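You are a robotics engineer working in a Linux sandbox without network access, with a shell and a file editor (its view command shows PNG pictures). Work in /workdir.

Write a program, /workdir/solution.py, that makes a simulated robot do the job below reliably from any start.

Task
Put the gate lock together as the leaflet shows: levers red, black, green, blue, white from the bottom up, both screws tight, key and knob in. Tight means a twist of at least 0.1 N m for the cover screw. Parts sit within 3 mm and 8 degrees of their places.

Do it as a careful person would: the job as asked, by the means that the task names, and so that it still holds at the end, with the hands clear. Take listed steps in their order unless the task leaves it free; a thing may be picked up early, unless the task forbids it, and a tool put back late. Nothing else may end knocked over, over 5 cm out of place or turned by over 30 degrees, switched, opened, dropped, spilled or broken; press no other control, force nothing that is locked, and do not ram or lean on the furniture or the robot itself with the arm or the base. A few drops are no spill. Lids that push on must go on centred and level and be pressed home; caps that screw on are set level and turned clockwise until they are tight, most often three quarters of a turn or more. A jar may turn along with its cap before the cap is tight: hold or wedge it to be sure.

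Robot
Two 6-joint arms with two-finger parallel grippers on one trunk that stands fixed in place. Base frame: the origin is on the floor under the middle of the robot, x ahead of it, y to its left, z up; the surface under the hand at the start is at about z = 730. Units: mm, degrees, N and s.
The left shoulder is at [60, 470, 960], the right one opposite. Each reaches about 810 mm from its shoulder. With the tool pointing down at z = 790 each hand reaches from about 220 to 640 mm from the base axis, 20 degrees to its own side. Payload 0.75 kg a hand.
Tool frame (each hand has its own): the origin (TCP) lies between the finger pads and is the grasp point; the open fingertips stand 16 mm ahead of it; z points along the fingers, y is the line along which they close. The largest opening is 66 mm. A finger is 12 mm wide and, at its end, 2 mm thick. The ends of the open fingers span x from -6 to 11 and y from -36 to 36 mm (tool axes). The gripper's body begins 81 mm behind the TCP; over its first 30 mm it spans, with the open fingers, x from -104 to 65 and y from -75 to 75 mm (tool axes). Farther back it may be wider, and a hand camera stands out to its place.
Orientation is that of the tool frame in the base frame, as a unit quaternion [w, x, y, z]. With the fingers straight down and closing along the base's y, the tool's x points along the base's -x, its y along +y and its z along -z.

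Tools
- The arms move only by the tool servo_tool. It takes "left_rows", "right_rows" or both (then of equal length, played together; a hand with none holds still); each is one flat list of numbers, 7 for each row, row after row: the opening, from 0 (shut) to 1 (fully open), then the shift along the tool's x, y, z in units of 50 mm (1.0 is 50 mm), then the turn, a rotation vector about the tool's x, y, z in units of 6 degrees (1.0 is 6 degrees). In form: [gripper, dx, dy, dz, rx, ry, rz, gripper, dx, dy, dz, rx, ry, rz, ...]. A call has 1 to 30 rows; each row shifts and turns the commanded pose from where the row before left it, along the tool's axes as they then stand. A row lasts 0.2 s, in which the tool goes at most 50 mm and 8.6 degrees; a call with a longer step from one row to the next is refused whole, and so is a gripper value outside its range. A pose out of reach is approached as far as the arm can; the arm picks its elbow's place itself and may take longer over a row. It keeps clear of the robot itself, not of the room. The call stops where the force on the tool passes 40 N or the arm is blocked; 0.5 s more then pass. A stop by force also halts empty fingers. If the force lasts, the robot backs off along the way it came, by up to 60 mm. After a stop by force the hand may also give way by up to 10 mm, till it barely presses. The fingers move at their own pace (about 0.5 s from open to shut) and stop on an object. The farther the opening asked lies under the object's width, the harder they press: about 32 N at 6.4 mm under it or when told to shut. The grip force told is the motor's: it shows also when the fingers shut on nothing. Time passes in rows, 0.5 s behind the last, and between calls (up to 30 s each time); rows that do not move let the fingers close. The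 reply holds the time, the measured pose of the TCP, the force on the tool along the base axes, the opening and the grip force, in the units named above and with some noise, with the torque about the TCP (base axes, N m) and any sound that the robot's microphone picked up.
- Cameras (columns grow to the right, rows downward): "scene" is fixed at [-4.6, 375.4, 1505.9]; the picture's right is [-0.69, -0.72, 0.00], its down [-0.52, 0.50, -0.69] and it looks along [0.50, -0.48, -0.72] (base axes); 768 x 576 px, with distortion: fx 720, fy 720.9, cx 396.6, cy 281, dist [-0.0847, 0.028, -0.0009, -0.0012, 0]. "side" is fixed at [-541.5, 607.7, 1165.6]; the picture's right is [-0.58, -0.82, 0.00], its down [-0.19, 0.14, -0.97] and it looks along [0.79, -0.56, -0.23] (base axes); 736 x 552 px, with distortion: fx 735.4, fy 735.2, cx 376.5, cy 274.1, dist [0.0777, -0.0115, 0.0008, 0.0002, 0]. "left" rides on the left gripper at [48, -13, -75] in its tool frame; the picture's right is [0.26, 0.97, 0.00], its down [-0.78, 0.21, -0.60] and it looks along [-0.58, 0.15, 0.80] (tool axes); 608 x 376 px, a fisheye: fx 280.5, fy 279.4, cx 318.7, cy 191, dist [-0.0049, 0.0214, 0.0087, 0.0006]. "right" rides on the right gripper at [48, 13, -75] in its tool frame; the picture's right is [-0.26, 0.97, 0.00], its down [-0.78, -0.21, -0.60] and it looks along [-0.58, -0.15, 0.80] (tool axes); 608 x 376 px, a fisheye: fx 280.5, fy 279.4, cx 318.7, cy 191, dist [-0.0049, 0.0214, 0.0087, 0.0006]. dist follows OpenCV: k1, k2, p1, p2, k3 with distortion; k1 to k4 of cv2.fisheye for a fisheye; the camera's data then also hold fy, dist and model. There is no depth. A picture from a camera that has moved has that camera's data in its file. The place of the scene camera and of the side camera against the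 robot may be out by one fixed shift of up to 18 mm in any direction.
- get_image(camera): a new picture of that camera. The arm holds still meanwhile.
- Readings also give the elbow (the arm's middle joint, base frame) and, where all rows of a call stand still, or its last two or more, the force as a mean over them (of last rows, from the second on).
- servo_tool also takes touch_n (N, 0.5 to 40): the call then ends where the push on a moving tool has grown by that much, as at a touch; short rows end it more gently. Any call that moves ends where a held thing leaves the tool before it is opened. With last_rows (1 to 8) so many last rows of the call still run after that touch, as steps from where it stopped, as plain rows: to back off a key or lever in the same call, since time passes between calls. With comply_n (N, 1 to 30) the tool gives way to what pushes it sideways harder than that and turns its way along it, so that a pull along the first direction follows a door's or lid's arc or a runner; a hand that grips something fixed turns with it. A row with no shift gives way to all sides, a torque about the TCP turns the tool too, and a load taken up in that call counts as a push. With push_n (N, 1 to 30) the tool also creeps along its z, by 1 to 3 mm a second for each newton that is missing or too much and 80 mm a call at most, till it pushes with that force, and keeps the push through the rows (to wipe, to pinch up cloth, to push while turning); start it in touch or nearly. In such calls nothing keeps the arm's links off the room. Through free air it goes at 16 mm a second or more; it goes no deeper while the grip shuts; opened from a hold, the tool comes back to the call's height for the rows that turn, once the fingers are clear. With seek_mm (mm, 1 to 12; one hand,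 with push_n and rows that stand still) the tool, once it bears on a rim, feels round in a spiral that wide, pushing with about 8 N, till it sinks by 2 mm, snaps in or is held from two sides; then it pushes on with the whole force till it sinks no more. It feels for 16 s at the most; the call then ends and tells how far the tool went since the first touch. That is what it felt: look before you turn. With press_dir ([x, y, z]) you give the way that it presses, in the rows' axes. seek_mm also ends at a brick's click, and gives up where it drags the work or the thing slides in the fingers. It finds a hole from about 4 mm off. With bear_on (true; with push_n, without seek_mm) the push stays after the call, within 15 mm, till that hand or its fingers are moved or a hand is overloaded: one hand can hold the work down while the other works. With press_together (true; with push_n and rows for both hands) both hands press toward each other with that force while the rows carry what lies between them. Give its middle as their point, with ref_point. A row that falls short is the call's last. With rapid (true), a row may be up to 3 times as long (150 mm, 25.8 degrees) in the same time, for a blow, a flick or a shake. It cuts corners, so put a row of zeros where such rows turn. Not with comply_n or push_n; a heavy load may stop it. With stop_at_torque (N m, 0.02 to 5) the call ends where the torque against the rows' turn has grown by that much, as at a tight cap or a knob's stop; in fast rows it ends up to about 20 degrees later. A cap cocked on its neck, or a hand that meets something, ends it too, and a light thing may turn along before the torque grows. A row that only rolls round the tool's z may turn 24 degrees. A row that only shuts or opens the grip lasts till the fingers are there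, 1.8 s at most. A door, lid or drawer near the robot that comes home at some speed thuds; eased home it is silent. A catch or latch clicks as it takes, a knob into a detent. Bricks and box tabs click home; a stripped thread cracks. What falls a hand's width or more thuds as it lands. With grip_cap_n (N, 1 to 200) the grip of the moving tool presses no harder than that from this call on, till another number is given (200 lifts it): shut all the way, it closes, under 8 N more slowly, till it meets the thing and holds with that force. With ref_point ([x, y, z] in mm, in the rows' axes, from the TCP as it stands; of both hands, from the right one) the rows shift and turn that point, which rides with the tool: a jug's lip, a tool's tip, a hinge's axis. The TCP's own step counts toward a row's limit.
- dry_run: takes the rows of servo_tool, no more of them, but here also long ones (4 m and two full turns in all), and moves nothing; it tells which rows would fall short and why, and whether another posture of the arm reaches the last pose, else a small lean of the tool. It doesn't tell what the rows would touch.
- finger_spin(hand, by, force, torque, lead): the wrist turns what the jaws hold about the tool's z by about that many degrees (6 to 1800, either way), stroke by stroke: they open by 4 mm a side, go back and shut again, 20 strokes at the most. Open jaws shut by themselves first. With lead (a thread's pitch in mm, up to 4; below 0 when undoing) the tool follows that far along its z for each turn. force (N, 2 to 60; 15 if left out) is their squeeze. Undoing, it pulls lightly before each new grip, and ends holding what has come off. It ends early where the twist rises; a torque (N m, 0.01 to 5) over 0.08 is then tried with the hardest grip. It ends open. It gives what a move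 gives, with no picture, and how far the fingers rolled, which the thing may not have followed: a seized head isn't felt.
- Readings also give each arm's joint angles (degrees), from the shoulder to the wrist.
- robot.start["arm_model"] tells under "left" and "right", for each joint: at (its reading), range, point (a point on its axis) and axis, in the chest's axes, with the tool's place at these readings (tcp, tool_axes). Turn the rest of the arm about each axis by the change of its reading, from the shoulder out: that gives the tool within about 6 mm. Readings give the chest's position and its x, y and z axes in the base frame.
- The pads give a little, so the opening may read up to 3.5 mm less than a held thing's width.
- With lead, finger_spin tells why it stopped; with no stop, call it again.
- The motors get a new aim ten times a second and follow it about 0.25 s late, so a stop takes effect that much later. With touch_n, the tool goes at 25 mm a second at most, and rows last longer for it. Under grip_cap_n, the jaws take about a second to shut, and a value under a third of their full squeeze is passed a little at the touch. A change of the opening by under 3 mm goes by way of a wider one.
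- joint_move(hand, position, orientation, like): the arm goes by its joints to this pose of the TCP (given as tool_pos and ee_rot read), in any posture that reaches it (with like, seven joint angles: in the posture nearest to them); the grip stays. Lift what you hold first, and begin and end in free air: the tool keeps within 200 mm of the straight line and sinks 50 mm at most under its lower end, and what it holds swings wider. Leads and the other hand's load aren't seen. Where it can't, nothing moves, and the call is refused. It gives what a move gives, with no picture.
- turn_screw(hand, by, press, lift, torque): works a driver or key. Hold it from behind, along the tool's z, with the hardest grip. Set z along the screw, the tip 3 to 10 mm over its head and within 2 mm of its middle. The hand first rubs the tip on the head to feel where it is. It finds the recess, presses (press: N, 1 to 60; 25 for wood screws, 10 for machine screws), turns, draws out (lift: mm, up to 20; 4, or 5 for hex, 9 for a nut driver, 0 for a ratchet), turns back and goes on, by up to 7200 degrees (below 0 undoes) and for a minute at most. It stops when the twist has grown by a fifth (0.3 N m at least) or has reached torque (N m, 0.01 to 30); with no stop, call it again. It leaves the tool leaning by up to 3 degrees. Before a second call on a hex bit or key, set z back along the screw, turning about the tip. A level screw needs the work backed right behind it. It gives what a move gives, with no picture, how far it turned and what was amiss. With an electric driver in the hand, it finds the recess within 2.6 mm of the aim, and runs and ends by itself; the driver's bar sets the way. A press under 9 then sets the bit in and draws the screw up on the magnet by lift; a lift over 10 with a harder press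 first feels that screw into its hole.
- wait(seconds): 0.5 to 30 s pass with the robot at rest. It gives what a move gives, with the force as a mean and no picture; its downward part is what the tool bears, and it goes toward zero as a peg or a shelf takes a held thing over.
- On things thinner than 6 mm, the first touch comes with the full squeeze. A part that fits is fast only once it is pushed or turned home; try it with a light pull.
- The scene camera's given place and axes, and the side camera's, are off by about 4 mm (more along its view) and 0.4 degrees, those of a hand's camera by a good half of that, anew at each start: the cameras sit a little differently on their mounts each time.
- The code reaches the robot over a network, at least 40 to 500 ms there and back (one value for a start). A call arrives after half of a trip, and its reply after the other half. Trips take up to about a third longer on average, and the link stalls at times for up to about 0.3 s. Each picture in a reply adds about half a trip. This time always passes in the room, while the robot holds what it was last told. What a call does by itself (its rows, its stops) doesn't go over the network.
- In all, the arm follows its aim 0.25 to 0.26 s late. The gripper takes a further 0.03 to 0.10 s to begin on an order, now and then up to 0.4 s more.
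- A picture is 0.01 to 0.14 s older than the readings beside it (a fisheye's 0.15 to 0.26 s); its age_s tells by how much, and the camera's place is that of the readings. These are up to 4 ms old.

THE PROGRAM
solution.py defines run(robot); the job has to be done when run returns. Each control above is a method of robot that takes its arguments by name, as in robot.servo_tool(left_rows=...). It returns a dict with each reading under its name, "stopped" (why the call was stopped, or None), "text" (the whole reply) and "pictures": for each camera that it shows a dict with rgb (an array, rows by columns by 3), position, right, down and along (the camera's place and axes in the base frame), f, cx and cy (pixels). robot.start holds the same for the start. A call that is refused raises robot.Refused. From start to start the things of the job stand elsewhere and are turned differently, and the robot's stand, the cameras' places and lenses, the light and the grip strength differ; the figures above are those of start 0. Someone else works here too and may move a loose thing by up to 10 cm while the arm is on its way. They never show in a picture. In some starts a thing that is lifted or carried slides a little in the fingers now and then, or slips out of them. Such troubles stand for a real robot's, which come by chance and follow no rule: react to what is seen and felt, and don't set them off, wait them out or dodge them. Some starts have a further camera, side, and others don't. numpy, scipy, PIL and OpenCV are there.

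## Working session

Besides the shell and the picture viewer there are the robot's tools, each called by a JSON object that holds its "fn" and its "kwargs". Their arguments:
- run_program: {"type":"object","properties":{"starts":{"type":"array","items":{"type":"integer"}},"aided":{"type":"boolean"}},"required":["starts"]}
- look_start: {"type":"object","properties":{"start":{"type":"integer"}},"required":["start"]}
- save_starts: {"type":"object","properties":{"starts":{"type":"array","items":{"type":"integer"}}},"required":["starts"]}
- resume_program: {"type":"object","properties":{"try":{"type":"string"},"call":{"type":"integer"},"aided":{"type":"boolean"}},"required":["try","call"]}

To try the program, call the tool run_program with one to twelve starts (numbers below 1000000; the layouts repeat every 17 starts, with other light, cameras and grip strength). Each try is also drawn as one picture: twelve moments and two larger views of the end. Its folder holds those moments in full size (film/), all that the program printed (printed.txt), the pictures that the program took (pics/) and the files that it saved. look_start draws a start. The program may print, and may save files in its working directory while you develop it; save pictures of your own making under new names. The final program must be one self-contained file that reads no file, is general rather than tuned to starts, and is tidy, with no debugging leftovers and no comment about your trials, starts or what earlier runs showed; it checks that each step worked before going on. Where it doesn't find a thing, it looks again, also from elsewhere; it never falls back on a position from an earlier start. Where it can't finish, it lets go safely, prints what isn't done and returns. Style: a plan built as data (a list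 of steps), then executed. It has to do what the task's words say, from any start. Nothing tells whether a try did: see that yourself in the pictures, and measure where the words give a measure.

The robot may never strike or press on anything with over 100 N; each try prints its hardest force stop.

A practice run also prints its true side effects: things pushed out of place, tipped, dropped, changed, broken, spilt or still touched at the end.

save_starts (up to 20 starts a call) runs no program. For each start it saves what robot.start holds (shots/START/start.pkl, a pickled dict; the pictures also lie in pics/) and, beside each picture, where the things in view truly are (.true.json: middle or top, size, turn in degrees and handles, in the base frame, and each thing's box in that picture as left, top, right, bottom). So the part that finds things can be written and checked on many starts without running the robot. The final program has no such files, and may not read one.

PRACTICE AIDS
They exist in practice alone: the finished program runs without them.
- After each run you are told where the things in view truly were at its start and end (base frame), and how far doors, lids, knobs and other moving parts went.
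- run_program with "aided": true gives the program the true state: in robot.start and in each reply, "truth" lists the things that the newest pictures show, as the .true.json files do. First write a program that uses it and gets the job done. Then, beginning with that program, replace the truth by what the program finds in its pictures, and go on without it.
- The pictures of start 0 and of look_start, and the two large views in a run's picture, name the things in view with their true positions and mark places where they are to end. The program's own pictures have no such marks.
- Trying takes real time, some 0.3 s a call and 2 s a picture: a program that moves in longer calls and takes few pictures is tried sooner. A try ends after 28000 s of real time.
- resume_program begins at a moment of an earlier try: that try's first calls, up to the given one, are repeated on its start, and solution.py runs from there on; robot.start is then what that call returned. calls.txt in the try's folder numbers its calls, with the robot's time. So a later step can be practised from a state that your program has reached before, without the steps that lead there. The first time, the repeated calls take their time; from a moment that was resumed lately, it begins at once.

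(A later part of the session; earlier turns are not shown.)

```bash
cd /workdir; cat src/55_calibration.py src/60_parts.py src/70_scene.py
```

```text
# ---------------------------------------------------------------- calibration

UNEXPLAINED = np.array([0.3, 0.3, 0.3, 0.2, 0.2, 0.2])   # what the arm's model leaves over, at the tool


def seat_camera(arm, pictures):
    """Find where the camera sits on the hand, from the fingers in its pictures."""
    fingers, shifts = finger_pair(pictures[0].width), []
    for picture in pictures:
        guess = Guess(fingers, picture.tool, picture.pose, (2, 2, 3, 0.2, 0.2, 0.2), behind_fingers=False)
        fit = guess.refine([picture], reaches=(16, 12, 8, 5, 3, 2, 2))
        shifts.append((fit.score, untwist(inv(fit.pose) @ picture.pose @ inv(arm.given_mount))))
    best = max(score for score, _ in shifts)
    arm.mount = twist(np.median([x for score, x in shifts if score > 0.85 * best], 0)) @ arm.given_mount


@dataclass(eq=False)
class Landmark:
    """A thing while it lies level at a known height and isn't moved."""
    pose: np.ndarray


class Calibration:
    """Least squares over all sightings of landmarks, for the arms' errors and the landmarks' places."""

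    def __init__(self, arms):
        self.arms, self.sightings = list(arms), []
        self.covariance = np.diag(np.tile(ERROR_SIGMA, len(self.arms)) ** 2)

    def columns(self, arm):
        return np.arange(len(ERROR_SIGMA)) + self.arms.index(arm) * len(ERROR_SIGMA)

    def doubt(self, picture, pose):
        """How far off a thing at this pose may seem in the picture, in its own axes."""
        slopes = adjoint(inv(pose)) @ picture.arm.error_twists(picture.q)
        columns = self.columns(picture.arm)
        return np.sqrt(np.diag(slopes @ self.covariance[np.ix_(columns, columns)] @ slopes.T)
                       + adjoint(inv(pose) @ picture.tool) ** 2 @ UNEXPLAINED**2)

    def add(self, picture, landmark, fit):
        seen, information = inv(picture.tool) @ fit.pose, fit.information / 4
        carry = adjoint(seen)
        slack = carry.T @ np.diag(UNEXPLAINED**-2) @ carry
        weight = information - information @ np.linalg.solve(information + slack, information)
        self.sightings.append((picture.arm, picture.q, landmark, seen, weight))

    def solve(self, rounds=2):
        landmarks = list(dict.fromkeys(sighting[2] for sighting in self.sightings))
        count, level = len(self.covariance), [0, 1, 5]
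        prior = np.r_[np.tile(ERROR_SIGMA, len(self.arms)) ** -2, np.full(3 * len(landmarks), 1e-4)]
        for _ in range(rounds):
            errors = np.concatenate([arm.errors for arm in self.arms] + [np.zeros(3 * len(landmarks))])
            rows = []
            for arm, q, landmark, seen, weight in self.sightings:
                back = inv(landmark.pose)
                rows.append((np.r_[self.columns(arm), count + 3 * landmarks.index(landmark) + np.arange(3)],
                             np.c_[adjoint(back) @ arm.error_twists(q), -np.eye(6)[:, level]],
                             untwist(back @ arm.true_pose(q) @ seen), weight))
            step = None
            for _ in range(4):
                normal, gradient = np.diag(prior), prior * errors
                for columns, slopes, misfit, weight in rows:
                    left = np.zeros(6) if step is None else misfit + slopes @ step[columns]
                    weighted = slopes.T @ weight / (1 + left @ weight @ left / 12)
                    normal[np.ix_(columns, columns)] += weighted @ slopes
                    gradient[columns] += weighted @ misfit
                step = -np.linalg.solve(normal, gradient)
            for arm in self.arms:
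                arm.errors = arm.errors + step[self.columns(arm)]
            for landmark, (x, y, yaw) in zip(landmarks, step[count:].reshape(-1, 3)):
                landmark.pose = landmark.pose @ shift(x, y) @ turn("z", yaw)
        self.covariance = np.linalg.inv(normal)[:count, :count]


# ---------------------------------------------------------------- parts and how to hold them

FINGERTIP = shift(3.8, 0, 16)      # the middle of the fingers' end edges, in the tool's axes
ANY_TURN = tuple(range(0, 360, 15))
LEANS = (-20, -10, 0, 7, 14, 21, 28, 35, 42, 49, 56)


@dataclass(eq=False)
class Grasp:
    pose: np.ndarray    # of the tool, in the part's axes
    width: float
    cost: float


def grasps(point, width, azimuths=(0, 180), leans=LEANS, depth=0, floor=0.0, best=5, cost=0):
    """Fingertips at a depth past a point of the part; at azimuth 0 they close along y and lean toward x."""
    x, y, z = point
    return [Grasp(shift(x, y, max(z, floor + 5 * abs(math.sin(math.radians(lean))))) @ turn("z", azimuth)
                  @ turn("y", -lean) @ DOWN @ shift(z=depth) @ inv(FINGERTIP), width,
                  cost + (abs(lean - best) / 25) ** 3)
            for azimuth in azimuths for lean in leans]


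@dataclass(eq=False)
class Thing:
    name: str
    shape: Shape
    grasps: list = field(default_factory=list)
    turns: tuple = (0,)             # turns about its z that leave it the same
    rests: tuple = (frame(),)       # how it may stand on the table or on its stand
    wobble: tuple = 0               # how far from such a rest it may be
    nearly_round: bool = False      # its turn shows only from close by
    mass: float = 0.0
    centre: tuple = (0, 0, 0)       # of its mass
    stand: object = None            # the thing that it may stick in
    holder: object = None           # the arm or the thing that carries it
    local: np.ndarray = None        # its pose on the holder, else in the base frame
    landmark: Landmark = None
    last_seen: np.ndarray = None    # where it was when it was lost
    home: np.ndarray = None         # where it was found

    @property
    def pose(self):
        """None while it isn't known."""
        if self.holder is None:
            return self.local
        carrier = self.holder.pose
        return None if carrier is None else carrier @ self.local

    def put(self, pose, holder=None):
        self.holder = holder
        self.local = pose if holder is None else inv(holder.pose) @ pose

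    def lose(self):
        if self.pose is not None:
            self.last_seen = apply(self.pose, self.shape.middle)
        self.holder = self.local = self.landmark = None

    def carries(self, other):
        return other is self or isinstance(other.holder, Thing) and self.carries(other.holder)

    def distance(self, a, b):
        return np.linalg.norm((apply(a, self.shape.middle) - apply(b, self.shape.middle))[:2])

    def alike(self, a, b):
        """Whether two poses differ by less than a fit can make up for."""
        points = self.shape.corners
        return any(np.abs(apply(a, points) - apply(b @ turn("z", degrees), points)).max() < 8 + self.shape.radius / 8
                   for degrees in self.turns)

    def payload(self, in_hand):
        return self.mass, apply(in_hand, self.centre)


LEVERS = {"red": (5.9, -2), "black": (1.4, -7), "green": (4.4, -4), "blue": (2.8, -8), "white": (7.3, -3)}


def lock_parts():
    """Everything that is looked for, the most striking first."""
    wall_grasps = [grasp for x in (-40, -20, 20, 40) for y in (-58, 58)
                   for grasp in grasps((x, y, 19), 4, leans=LEANS[:7])]
    lever_grasps = (grasps((12, 0, -1), 30, floor=-0.8)
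                    + grasps((9.5, -3, 0), 41.1, (90, 270), LEANS[:-3], floor=-0.8, cost=2))
    key_grasps = grasps((0, 0, 68), 5.8, (90, 270), depth=-9, best=15) + grasps((0, 0, 68), 35.7, depth=4, cost=3)
    on_stand, block = (shift(z=14), frame()), Thing("key block", KEY_BLOCK, turns=(0, 180))
    return [
        Thing("case", CASE, wall_grasps),
        *(Thing(colour + " lever", lever(colour, *form), lever_grasps, rests=on_stand, mass=0.05, centre=(25, 0, 2))
          for colour, form in LEVERS.items()),
        Thing("cover", COVER, grasps((-18, 32, 4.5), 32, (210, 30), LEANS[:7], floor=3.4), rests=on_stand,
              wobble=(0, 0, 4, 4, 4, 0), mass=0.45),
        Thing("bolt", BOLT, grasps((31, 0, 15), 25.4), mass=0.33, centre=(35, 0, 10)),
        Thing("latch", LATCH, grasps((37, 0, 17), 17.5), mass=0.2, centre=(17, 0, 9)),
        Thing("knob", KNOB, grasps((0, 0, 57), 46, range(0, 90, 15), depth=5, best=28), (0, 90, 180, 270),
              wobble=(0, 0, 4, 3, 3, 0), nearly_round=True, mass=0.3, centre=(0, 0, 55)),
        block,
        Thing("key", KEY, key_grasps, rests=(), wobble=(0, 0, 1, 2, 2, 0), mass=0.05, centre=(0, 0, 40), stand=block),
        Thing("follower", FOLLOWER, grasps((0, 0, 19), 20.4, ANY_TURN), nearly_round=True, mass=0.06),
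        Thing("ring", RING, grasps((0, 0, 4), 18.4, (0,), floor=1.5), ANY_TURN),
        *(Thing(name, SCREW, grasps((0, 0, 21.5), 11, (0,), depth=3, best=10), ANY_TURN)
          for name in ("first screw", "second screw"))]


@functools.cache
def hand_points(width):
    """Points on the fingers and the gripper's body, for clearances."""
    tip, root = finger_pieces(1)[0][0][::-1]
    outline = [np.r_[ring, (ring + np.roll(ring, 1, 0))[1::2] / 2] for ring in (tip, root)]
    finger = np.concatenate([outline[0] + (outline[1] - outline[0]) * d / 73
                             for d in (0, 3, 6, 9, 12, 16, 20, 25, 31, 38, 48, 60, 73)]) + (0, width / 2, 0)
    rail = itertools.product((-24, 24), range(-75, 76, 15), (-78,))
    cameras = [(x, y, z) for x, z in ((40, -80), (55, -73), (66, -85), (-45, -88), (-75, -108), (-112, -98))
               for y in (-26, -13, 0, 13, 26)]
    wrist = itertools.product((-30, 30), (-30, 0, 30), (-110, -140, -170, -200))
    return np.r_[finger, finger * (1, -1, 1), [*rail, *cameras, *wrist]]


# ---------------------------------------------------------------- the scene

FOUND = 0.3     # the least share of its edges that must show for a thing to count as found from afar
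SEEN = 0.42     # the same from close by


class Scene:
    """Where everything is, as far as the pictures have shown."""

    def __init__(self, arms):
        self.arms = arms
        self.calibration = Calibration(arms)
        self.things = {thing.name: thing for thing in lock_parts()}
        self.clutter = None

    def solids(self, *but):
        return [(thing.shape, thing.pose) for thing in self.things.values()
                if thing.pose is not None and thing not in but]

    def obstacles(self, *but):
        """The clutter, and all but some things and what they carry."""
        left_out = [other for other in self.things.values() for thing in but if thing and thing.carries(other)]
        return self.solids(*left_out) + ([(self.clutter, frame())] if self.clutter else [])

    @staticmethod
    def clearance(points, solids, least):
        """The distance of the points from the solids, where it is less than the least so far."""
        for shape, pose in solids:
            local = apply(inv(pose), points)
            near = local[np.linalg.norm(local - shape.middle, axis=1) < shape.radius + max(least, 0)]
            if len(near):
                least = min(least, shape.distance(near).min())
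        return least

    def guess(self, thing, picture, slack):
        """A thing may be off by slack about its middle, and by what the calibration leaves open."""
        pose = thing.pose
        pivot = frame(pose[:3, :3] if pose[2, 2] > 0.9 else None, apply(pose, thing.shape.middle))
        sigma = np.hypot(self.calibration.doubt(picture, pivot), slack)
        return Guess(thing.shape, pose, pivot, sigma, self.solids(thing))

    def best_views(self, thing, pictures):
        """The pictures that show a fair part of a thing, each with the length of its edges."""
        solids = self.solids(thing)
        views = [(picture.outline(thing.shape, thing.pose, solids + picture.fingers())[3].sum(), picture)
                 for picture in pictures]
        most = max(length for length, _ in views)
        return sorted((view for view in views if view[0] > 0.2 * most), key=lambda view: -view[0])

    def candidates(self, thing, pictures, wanted):
        """Distinct poses worth a closer look: in its stand, and where the colours agree and there is room."""
        solids, chosen = self.solids(), []
        for agreement, pose in TopView(pictures, solids).proposals(thing):
            if len(chosen) == 10 or chosen and agreement < 0.75 * chosen[0][0]:
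                break
            near = [other for _, other in chosen if thing.distance(pose, other) < thing.shape.radius]
            if (len(near) < 4 and not any(thing.alike(pose, other) for other in near) and wanted(pose)
                    and self.clearance(apply(pose, thing.shape.corners), solids, 0) > -4):
                chosen.append((agreement, pose))
        if thing.stand and thing.stand.pose is not None:
            chosen += [(1, thing.stand.pose @ turn("z", degrees) @ KEY_IN_BLOCK) for degrees in thing.stand.turns]
        return chosen

    def find(self, thing, pictures, wanted=lambda pose: True):
        """Look for a lost thing, and take the candidate that its colours and edges bear out best."""
        slack = np.hypot((2.5, 2.5, 0.3, 0.3, 0.3, yaw_step(thing.shape) / 3), thing.wobble)
        tried = []
        for agreement, pose in self.candidates(thing, pictures, wanted):
            thing.put(pose)
            views = self.best_views(thing, pictures)[:3]
            support = sum(self.guess(thing, picture, slack).search([picture], keep=2).support for _, picture in views)
            tried.append((support / (40 + sum(length for length, _ in views)), agreement, pose))
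        score, _, pose = max(tried, key=lambda entry: entry[0] * entry[1], default=(0, 0, None))
        thing.put(pose if score > FOUND else None)
        if score > FOUND:
            self.settle(thing, pictures, slack)
            thing.home = thing.pose
        return score > FOUND

    def find_all(self, pictures):
        """The large things go first, to calibrate the arms; then everything is looked for in the sharper views."""
        for least in (60, 0):
            for thing in self.things.values():
                thing.lose()
            for thing in self.things.values():
                if thing.shape.radius > least:
                    self.find(thing, pictures, lambda pose: abs(pose[2, 3] - TABLE - thing.rests[0][2, 3]) < 1)
        self.clutter = Clutter(pictures, self.solids())

    def settle(self, thing, pictures, slack):
        """Fit a found thing in all pictures; a large one that lies level also calibrates the arms."""
        views, rest = [picture for _, picture in self.best_views(thing, pictures)], thing.pose
        steady = rest[2, 2] > 0.9 and not np.any(thing.wobble)
        if not steady or thing.shape.radius < 30:
            thing.put(self.guess(thing, views[0], slack).search(views[:5]).pose)
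            thing.landmark = Landmark(level(thing.pose, rest[2, 3])) if steady else None
            return
        thing.landmark = Landmark(rest)
        for picture in views:
            fit = self.guess(thing, picture, slack).search([picture])
            if fit.score > 0.5 and fit.support > 100:
                self.calibration.add(picture, thing.landmark, fit)
                self.calibration.solve(1)
                thing.put(thing.landmark.pose)
                for other in pictures:
                    other.update()
        for other in self.things.values():
            if other.landmark is not None and other.holder is None:
                other.put(other.landmark.pose)

    def see(self, thing, picture, slack=(2, 2, 0.3, 0.3, 0.3, 2)):
        """Take a resting thing's pose from a picture, and improve the calibration with it."""
        fit = self.guess(thing, picture, slack).search([picture])
        if fit.score < SEEN or fit.support < 40:
            return False
        seen = inv(picture.tool) @ fit.pose
        if thing.landmark is not None:
            if thing.distance(fit.pose, thing.landmark.pose) > 3:
                thing.landmark = Landmark(level(fit.pose, thing.landmark.pose[2, 3]))
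            self.calibration.add(picture, thing.landmark, fit)
            self.calibration.solve(1)
            picture.update()
        thing.put(picture.tool @ seen, thing.holder)
        return True

    def see_held(self, thing, picture):
        """Find how a part lies between the fingers; it may have slid or swung."""
        arm, pivot, solids = picture.arm, picture.tool @ FINGERTIP, self.solids(thing)
        fit, slid = (Guess(thing.shape, picture.tool @ arm.as_gripped, pivot, sigma, solids).search([picture])
                     for sigma in ((1, 0.4, 1, 1, 2, 1), (4, 0.5, 4, 2, 10, 2)))
        if slid.score > max(fit.score + 0.05, SEEN):
            fit, arm.as_gripped = slid, inv(picture.tool) @ slid.pose
        if fit.score > SEEN:
            thing.put(fit.pose, arm)
        return fit.score > SEEN

    def see_seated(self, thing, picture):
        """Find how a part lies on its holder, which has just been fitted in this picture."""
        pivot = thing.pose @ shift(*thing.shape.middle)
        fit, astray = (Guess(thing.shape, thing.pose, pivot, sigma, self.solids(thing)).search([picture])
                       for sigma in ((0.8, 0.8, 0.4, 0.5, 0.5, 1.5), (3, 3, 4, 5, 5, 6)))
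        fit = astray if astray.score > fit.score + 0.08 else fit
        thing.put(fit.pose, thing.holder)
        return fit.score > SEEN

    def see_turn(self, thing, picture):
        """Find how a nearly round part is turned about its own axis."""
        poses = [thing.pose @ turn("z", degrees) for degrees in range(0, 360 // len(thing.turns), 10)]
        fits = [Guess(thing.shape, pose, pose @ shift(*thing.centre), (0.2, 0.2, 0.2, 1, 1, 6),
                      self.solids(thing)).refine([picture], reaches=(3, 2, 2)) for pose in poses]
        fits[0].score += 0.02
        thing.put(max(fits, key=lambda fit: fit.score).pose, thing.holder)
        if thing.holder is picture.arm:
            picture.arm.as_gripped = thing.local
```

```bash
cd /workdir; cat src/65_finding.py src/75_routes.py
```

```text
# ---------------------------------------------------------------- finding things by their colours

CELL = 2
MAP_CORNER, MAP_SIZE = np.array([160, -720]), np.array([304, 592])


def colours(picture):
    """Logarithms of the brightness, and of red and blue against green."""
    red, green, blue = cv2.split(np.log(cv2.GaussianBlur(picture.rgb.astype(np.float32), (0, 0), 0.6) + 4))
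    return cv2.merge([green, red - green, blue - green])


def table_colour(pictures):
    """The commonest colour in the middle of the table."""
    points = np.array(list(itertools.product(range(260, 640, 10), range(-520, 330, 10), [TABLE])))
    found = []
    for picture in pictures:
        pixels = picture.project(points)
        pixels = pixels[picture.inside(pixels) & ~picture.hidden(points, picture.fingers())].astype(int)
        found.append(colours(picture)[pixels[:, 1], pixels[:, 0]])
    return np.median(np.concatenate(found), 0)


def materials(picture):
    """How much each pixel looks like each material, from 0 to 255."""
    light, red, blue = cv2.split(colours(picture) - picture.arm.table_colour)
    grey = rescale(blue, 0.06, 0.13) * rescale(blue, 0.5, 0.38) * rescale(red, -0.4, -0.3) * rescale(red, 0.3, 0.15)
    glare = rescale(picture.rgb.min(2).astype(np.float32), 190, 230)
    maps = {
        "anything": np.ones_like(light),
        "table": rescale(np.hypot(red, blue), 0.09, 0.05),
        "wood": rescale(np.hypot(red - 0.08, blue + 0.09), 0.09, 0.05),
        "ground": rescale(np.hypot(red - 0.03, (blue + 0.03) / 1.2), 0.14, 0.09) * (1 - glare),
        "dark": grey * rescale(light, 0.5, 0.1),
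        "steel": np.maximum(grey * rescale(light, -1.3, -0.8), glare),
        "brass": np.maximum(rescale(blue, -0.15, -0.27) * rescale(red, 0.4, 0.3), 0.7 * glare),
        "red": rescale(red, 0.2, 0.35),
        "green": rescale(red, -0.28, -0.42) * rescale(blue, 0.2, 0.05),
        "blue": rescale(blue, 0.33, 0.45),
        "white": np.maximum(grey, glare) * rescale(light, 0.1, 0.3),
        "black": grey * rescale(light, 0.2, 0)}
    return {name: (255 * value).astype(np.uint8) for name, value in maps.items()}


def clear_pixels(picture, solids):
    """The pixels that show neither the lens's rim nor one of the solids."""
    height, width = picture.rgb.shape[:2]
    clear = picture.inside(np.mgrid[:width, :height].T).astype(np.uint8, order="C")
    for shape, pose in solids:
        for rings, _ in shape.pieces:
            corners = rings.reshape(-1, 3)
            points = apply(pose, (corners[:, None] + corners[::len(corners) // 8 + 1]).reshape(-1, 3) / 2)
            points = np.r_[points, apply(pose, corners)]
            points = points[unit(points - picture.eye) @ picture.pose[:3, 2] > 0.1]
            if len(points):
                cv2.fillConvexPoly(clear, cv2.convexHull(picture.project(points).round().astype(np.int32)), 0)
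    return cv2.erode(clear, np.ones((5, 5)))


def probes(shape, rest):
    """For each material, points on top of a resting shape; and points around it, where the ground should show."""
    half, middle = int(shape.radius) + 12, apply(rest, shape.middle) * (1, 1, 0)
    pieces = sorted(((apply(rest, rings.reshape(-1, 3)) - middle, kind) for rings, kind in shape.pieces),
                    key=lambda piece: piece[0][:, 2].max())
    top = np.zeros((2 * half, 2 * half), np.uint8)
    for number, (points, _) in enumerate(pieces, 1):
        cv2.fillConvexPoly(top, cv2.convexHull((points[:, 1::-1] + half).round().astype(np.int32)), number)
    heights = np.array([0] + [points[:, 2].max() - 0.15 * np.ptp(points[:, 2]) for points, _ in pieces])[top]
    ground = "table" if pieces[0][1] == "wood" else "ground"
    kinds = np.array([ground] + [kind for _, kind in pieces])[top]
    heights[top == 0] = np.median(heights[top > 0])
    near = cv2.distanceTransform((top == 0).astype(np.uint8), cv2.DIST_L2, 3) < 8
    random, groups = np.random.default_rng(0), {}
    for kind in sorted(set(kinds.flat) - {"hole", "pit"}):
        margin = 7 if kind == ground else 3
        cells = np.argwhere(cv2.erode((kinds == kind).astype(np.uint8), np.ones((margin, margin))) * near)
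        cells = random.permutation(cells)[:36]
        if len(cells):
            groups[kind] = np.c_[cells - half, heights[tuple(cells.T)]]
    return groups, middle


class TopView:
    """Pictures laid together as seen from above, on planes at any height; the solids are left out."""

    def __init__(self, pictures, solids):
        self.views, self.sums = [], {}
        for picture in pictures:
            picture.materials = picture.materials or materials(picture)
            self.views.append((picture, clear_pixels(picture, solids + picture.fingers())))

    def sum(self, material, height):
        if (material, height) not in self.sums:
            cells = np.mgrid[:MAP_SIZE[0]:8, :MAP_SIZE[1]:8].transpose(1, 2, 0) + 3.5
            points = np.insert(MAP_CORNER + CELL * cells, 2, TABLE + height, axis=2)
            total, size = 0, tuple(MAP_SIZE[::-1])
            for picture, clear in self.views:
                steepness = np.maximum(-unit(points - picture.eye)[..., 2], 0).astype(np.float32)
                total = total + (sample(picture.materials[material] * clear, cv2.resize(picture.project(points), size))
                                 * cv2.resize(steepness**4 / 255, size))
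            self.sums[material, height] = total
        return self.sums[material, height]

    def share(self, material, height, unseen=0.0):
        return (self.sum(material, height) + 0.03 * unseen) / (self.sum("anything", height) + 0.03)

    def match(self, shape, rest, yaws):
        """For each yaw, a map of how well the colours agree with the shape's middle lying in each cell."""
        groups, middle = probes(shape, rest)
        pad, (rows, columns) = int(shape.radius + 12) // CELL + 1, MAP_SIZE
        layer = functools.cache(lambda kind, height: np.pad(self.share(kind, height, 0.3), pad))
        for yaw in yaws:
            agreement = 1
            for kind, points in groups.items():
                total = np.zeros(MAP_SIZE, np.float32)
                for i, j, height in np.round(apply(turn("z", yaw), points) / (CELL, CELL, 4)).astype(int):
                    total += layer(kind, 4 * height)[pad + i:pad + i + rows, pad + j:pad + j + columns]
                agreement = agreement * total / len(points)
            yield turn("z", yaw) @ shift(*-middle) @ rest, agreement ** (1 / len(groups))

    def proposals(self, thing):
        """Poses where the colours agree with a thing, each with its agreement, the best first."""
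        found, step = [], yaw_step(thing.shape)
        for rest in thing.rests:
            span = 360 / len(thing.turns) if rest[2, 2] > 0.9 else 360
            for pose, agreement in self.match(thing.shape, rest, np.arange(0, span, step)):
                peaks = np.argwhere((agreement > 0.35) & (agreement == cv2.dilate(agreement, np.ones((9, 9)))))
                found += [(agreement[i, j], shift(*MAP_CORNER + (CELL * i, CELL * j), TABLE) @ pose) for i, j in peaks]
        return sorted(found, key=lambda proposal: -proposal[0])


def yaw_step(shape):
    return np.clip(600 / shape.radius, 5, 15)


def footprints(solids):
    cells = np.zeros(MAP_SIZE, np.uint8)
    for shape, pose in solids:
        corners = np.round((apply(pose, shape.corners)[:, :2] - MAP_CORNER) / CELL).astype(np.int32)
        cv2.fillConvexPoly(cells, cv2.convexHull(corners[:, ::-1].copy()), 1)
    return cells > 0


def gaps(taken):
    """A map of the distance to the nearest taken cell."""
    return CELL * (cv2.distanceTransform((~taken).astype(np.uint8), cv2.DIST_L2, 3) - 0.5)


def look_up(cells, points):
    i, j = np.clip(np.round((points[:, :2] - MAP_CORNER) / CELL).astype(int), 0, MAP_SIZE - 1).T
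    return cells[i, j]


class Clutter:
    """Where the table is bare, and what else stands on it: low wooden stands, and higher things such as tools."""
    middle, radius = np.zeros(3), math.inf

    def __init__(self, pictures, solids):
        view = TopView(pictures, solids)
        bare = cv2.medianBlur(np.minimum(view.share("table", 0), view.share("table", 12)), 3) > 0.5
        other = (view.sum("anything", 12) > 0.05) & ~bare & (gaps(footprints(solids)) > 8)
        wooden = cv2.medianBlur(view.share("ground", 12), 5) > 0.5
        _, regions = cv2.connectedComponents(cv2.morphologyEx(other.astype(np.uint8), cv2.MORPH_OPEN, np.ones((2, 2))))
        beyond = np.isin(regions, np.r_[0, regions[0], regions[-1], regions[:, 0], regions[:, -1]])
        self.gaps = {height: gaps(~beyond & cells) for height, cells in ((14, wooden), (32, ~wooden))}
        standing = footprints([(shape, pose) for shape, pose in solids if abs(pose[2, 3] - TABLE) < 2])
        self.bare = bare | (gaps(standing) < 12) & ~other

    def distance(self, points):
        return np.min([np.maximum(look_up(cells, points), points[:, 2] - TABLE - height)
                       for height, cells in self.gaps.items()], 0)


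# ---------------------------------------------------------------- choosing hands, grasps and ways

HOVER = 40          # how far above its grasp a hand looks at a part
RELEASE = 5         # how much wider than the part the fingers open inside the case


class Setback(Exception):
    """A step didn't work this time."""


@dataclass
class Move:
    """One hand takes a part by a grasp and brings it to a pose."""
    arm: Arm
    grasp: Grasp
    start: np.ndarray
    goal: np.ndarray
    cost: float
    final: bool


class Planner:
    def __init__(self, scene):
        self.scene = scene

    def pose_cost(self, arm, tool, width, payload, solids, squeeze=0):
        """How awkward a hand's pose is; infinite where it is out of reach or has no room."""
        if np.linalg.norm(wrist_reach(arm.hand, tool)) > UPPER_ARM + FOREARM + 10:
            return math.inf
        qs = np.array([arm.joints(raised(tool, by)) for by in (0, HOVER)])
        margin = min((qs - JOINT_LOW).min(), (JOINT_HIGH - qs).min()) + squeeze
        if margin < 1.5:
            return math.inf
        points = apply(raised(tool, 1.5), hand_points(width + RELEASE))
        room = squeeze + self.scene.clearance(points, solids, 10) if points[:, 2].min() > TABLE - squeeze else 0
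        overload = max(0, arm.load(tool, payload) + 0.04 - LIFTING_LIMIT)
        return math.inf if room < 0.3 else 8 / margin + 2 / room + (qs[0, 5] / 150) ** 2 + 30 * overload

    def holds(self, thing, pose, choices=None, without=None):
        """For each hand and grasp that can hold a part at a pose: the cost, and the best of its equal poses."""
        solids, found = self.scene.obstacles(thing, without), {}
        poses = [pose @ turn("z", degrees) for degrees in thing.turns]
        for arm, grasp in choices or itertools.product(self.scene.arms, thing.grasps):
            payload, squeeze = thing.payload(inv(grasp.pose)), 0 if grasp in thing.grasps else 2.5
            costs = [self.pose_cost(arm, pose @ grasp.pose, grasp.width, payload, solids, squeeze) for pose in poses]
            if min(costs) < math.inf:
                found[arm, grasp] = min(costs) + grasp.cost / 2, poses[int(np.argmin(costs))]
        return dict(sorted(found.items(), key=lambda item: item[1][0]))

    def first_holds(self, thing):
        """How a part can be taken where it is; if it is in a hand already, that hold alone."""
        if isinstance(thing.holder, Arm):
            return {(thing.holder, Grasp(inv(thing.local), thing.holder.held_width, 0)): (0, thing.pose)}
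        return self.holds(thing, thing.pose)

    @staticmethod
    def join(starts, goals, final=False):
        moves = [Move(*key, start, goals[key][1], cost + goals[key][0], final)
                 for key, (cost, start) in starts.items() if key in goals]
        return min(moves, key=lambda move: move.cost, default=None)

    def free_spots(self, thing):
        """Level poses of a part on the bare table, roomy ones between the arms first."""
        room, spots = gaps(~self.scene.clutter.bare | footprints(self.scene.solids(thing))), []
        outline = thing.shape.points[::len(thing.shape.points) // 80 + 1]
        for x, y, yaw in itertools.product(range(270, 580, 25), range(-600, 351, 25),
                                           range(0, 360 // len(thing.turns), 45)):
            pose = shift(x, y, TABLE) @ turn("z", yaw) @ shift(*-thing.shape.middle[:2])
            gap = min(45, look_up(room, apply(pose, outline)).min())
            if gap > 16:
                spots.append((math.hypot(x - 360, 1.5 * y) - 4 * gap, pose))
        return [pose for _, pose in sorted(spots, key=lambda spot: spot[0])]

    def next_move(self, thing, goal):
        """The move to the goal, or to a spot from which the part can be taken up in a better way."""
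        starts = self.first_holds(thing)
        best = starts and self.join(starts, self.holds(thing, goal, list(starts)), True)
        if not starts or best and best.cost < 8:
            return best or None
        least, goals = best.cost - 4 if best else math.inf, self.holds(thing, goal)
        for count, spot in enumerate(self.free_spots(thing) if goals else []):
            if best and count > 60:
                break
            first = self.join(starts, self.holds(thing, spot, list(starts)[:5]))
            second = first and self.join(self.holds(thing, spot, list(goals)[:5]), goals)
            if second and first.cost + second.cost < least:
                best, least = first, first.cost + second.cost
        return best

    def move_aside(self, thing, away_from=None):
        """The move of a part to a free spot."""
        starts = self.first_holds(thing)
        for spot in self.free_spots(thing) if starts else []:
            if away_from is None or thing.distance(spot, away_from) > thing.shape.radius + 120:
                move = self.join(starts, self.holds(thing, spot, list(starts)[:5]))
                if move and move.cost < next(iter(starts.values()))[0] + 3:
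                    return move
        return None

    def blocker(self, thing):
        """A loose part without which the hands could get at this one."""
        loose = [other for other in self.scene.things.values()
                 if other is not thing and other.mass and other.holder is None and other.pose is not None]
        for other in sorted(loose, key=lambda other: other.distance(other.pose, thing.pose))[:4]:
            if self.holds(thing, thing.pose, without=other):
                return other
        return None

    def slide(self, thing, cost, limit):
        """The cheapest shift of a thing over the table that runs into nothing and keeps it near its home."""
        points, solids = apply(thing.pose, thing.shape.points[::5]), self.scene.obstacles(thing)
        least, steps = self.scene.clearance(points, solids, 6) - 0.5, [np.zeros(3)]
        for x, y in circle(0, 0, 1, 24):
            for step in np.outer(np.arange(4, 100, 4), (x, y, 0)):
                if self.scene.clearance(points + step, solids, 6) < least:
                    break
                if thing.distance(shift(*step) @ thing.pose, thing.home) < limit:
                    steps.append(step)
        return min(steps, key=lambda step: cost(step) + 0.1 * np.linalg.norm(step))

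    def viewpoints(self, arm, point):
        """Poses from which a hand's camera looks down on a place from three sides."""
        for yaw in bearing(arm.hand, point) + np.array([-40, 40, 0]):
            poses = [shift(*point[:2], TABLE) @ turn("z", yaw) @ turn("y", lean) @ DOWN @ shift(25, 0, -210)
                     for lean in (15, 0, -15, -30, -40)]
            yield from [pose for pose in poses if joint_margin(arm.hand, pose) > 5 and pose[0, 3] < 560][:1]

    def stance(self, head, swings):
        """The hand and the pose, as upright as can be, that put the fingertips at a screw's head."""
        for lean in range(2, 33, 2):
            for arm in sorted(self.scene.arms, key=lambda arm: reach(arm.hand, head)):
                pose = turn("z", bearing(arm.hand, head)) @ turn("y", -lean) @ DOWN
                poses = [shift(*head + by * UP) @ turn("z", swing) @ pose @ shift(z=-16)
                         for swing in swings for by in (0, HOVER)]
                if all((JOINT_LOW + 2 < arm.joints(pose)).all() for pose in poses):
                    return arm, pose
        raise Setback("the screw is out of reach")

    def route(self, arm, goal):
        """Joint angles that lead up, across and down to the goal, clear of everything."""
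        points = hand_points(arm.width)[::3]
        if arm.held is not None:
            points = np.r_[points, apply(arm.held.local, arm.held.shape.points[::12])]
        solids, ends = self.scene.obstacles(arm.held), (arm.pose, goal)
        lows = [apply(pose, points)[:, 2].min() for pose in ends]
        for height in range(50, 200, 15):
            tops = [raised(pose, max(0, TABLE + height - low)) for pose, low in zip(ends, lows)]
            across = np.linspace(*(arm.joints(pose) for pose in tops), 14)
            if all(self.scene.clearance(apply(arm.true_pose(q), points), solids, 15) > 14 for q in across):
                break
        up, down = ([arm.joints(raised(pose, by)) for by in np.arange(0, top[2, 3] - pose[2, 3], 30)]
                    for pose, top in zip(ends, tops))
        return up[1:] + [across[0], across[-1]] + down[::-1]

    def peek(self, arm, pose, base):
        """A pose beside the given one, no heavier to hold, from which the base shows past the part in the hand."""
        def showing(tool):
            camera, points = tool @ arm.mount, apply(base.pose, base.shape.points[::4])
            x, y, z = apply(inv(camera), points).T
            seen = (np.abs(x) < 1.4 * z) & (np.abs(y) < 0.75 * z)
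            for shape, place in [(arm.held.shape, tool @ arm.held.local), *finger_shadows(tool, arm.width)]:
                seen &= ~shape.hides(apply(inv(place), camera[:3, 3]), apply(inv(place), points))
            return seen.sum()

        heaviest = max(LIFTING_LIMIT, arm.load(pose, arm.lag.payload) - 0.03)
        poses = [shift(x, y) @ pose for x, y in circle(0, 0, 110, 16)]
        return max((pose for pose in poses if joint_margin(arm.hand, pose) > 3
                    and arm.load(pose, arm.lag.payload) < heaviest), key=showing)
```

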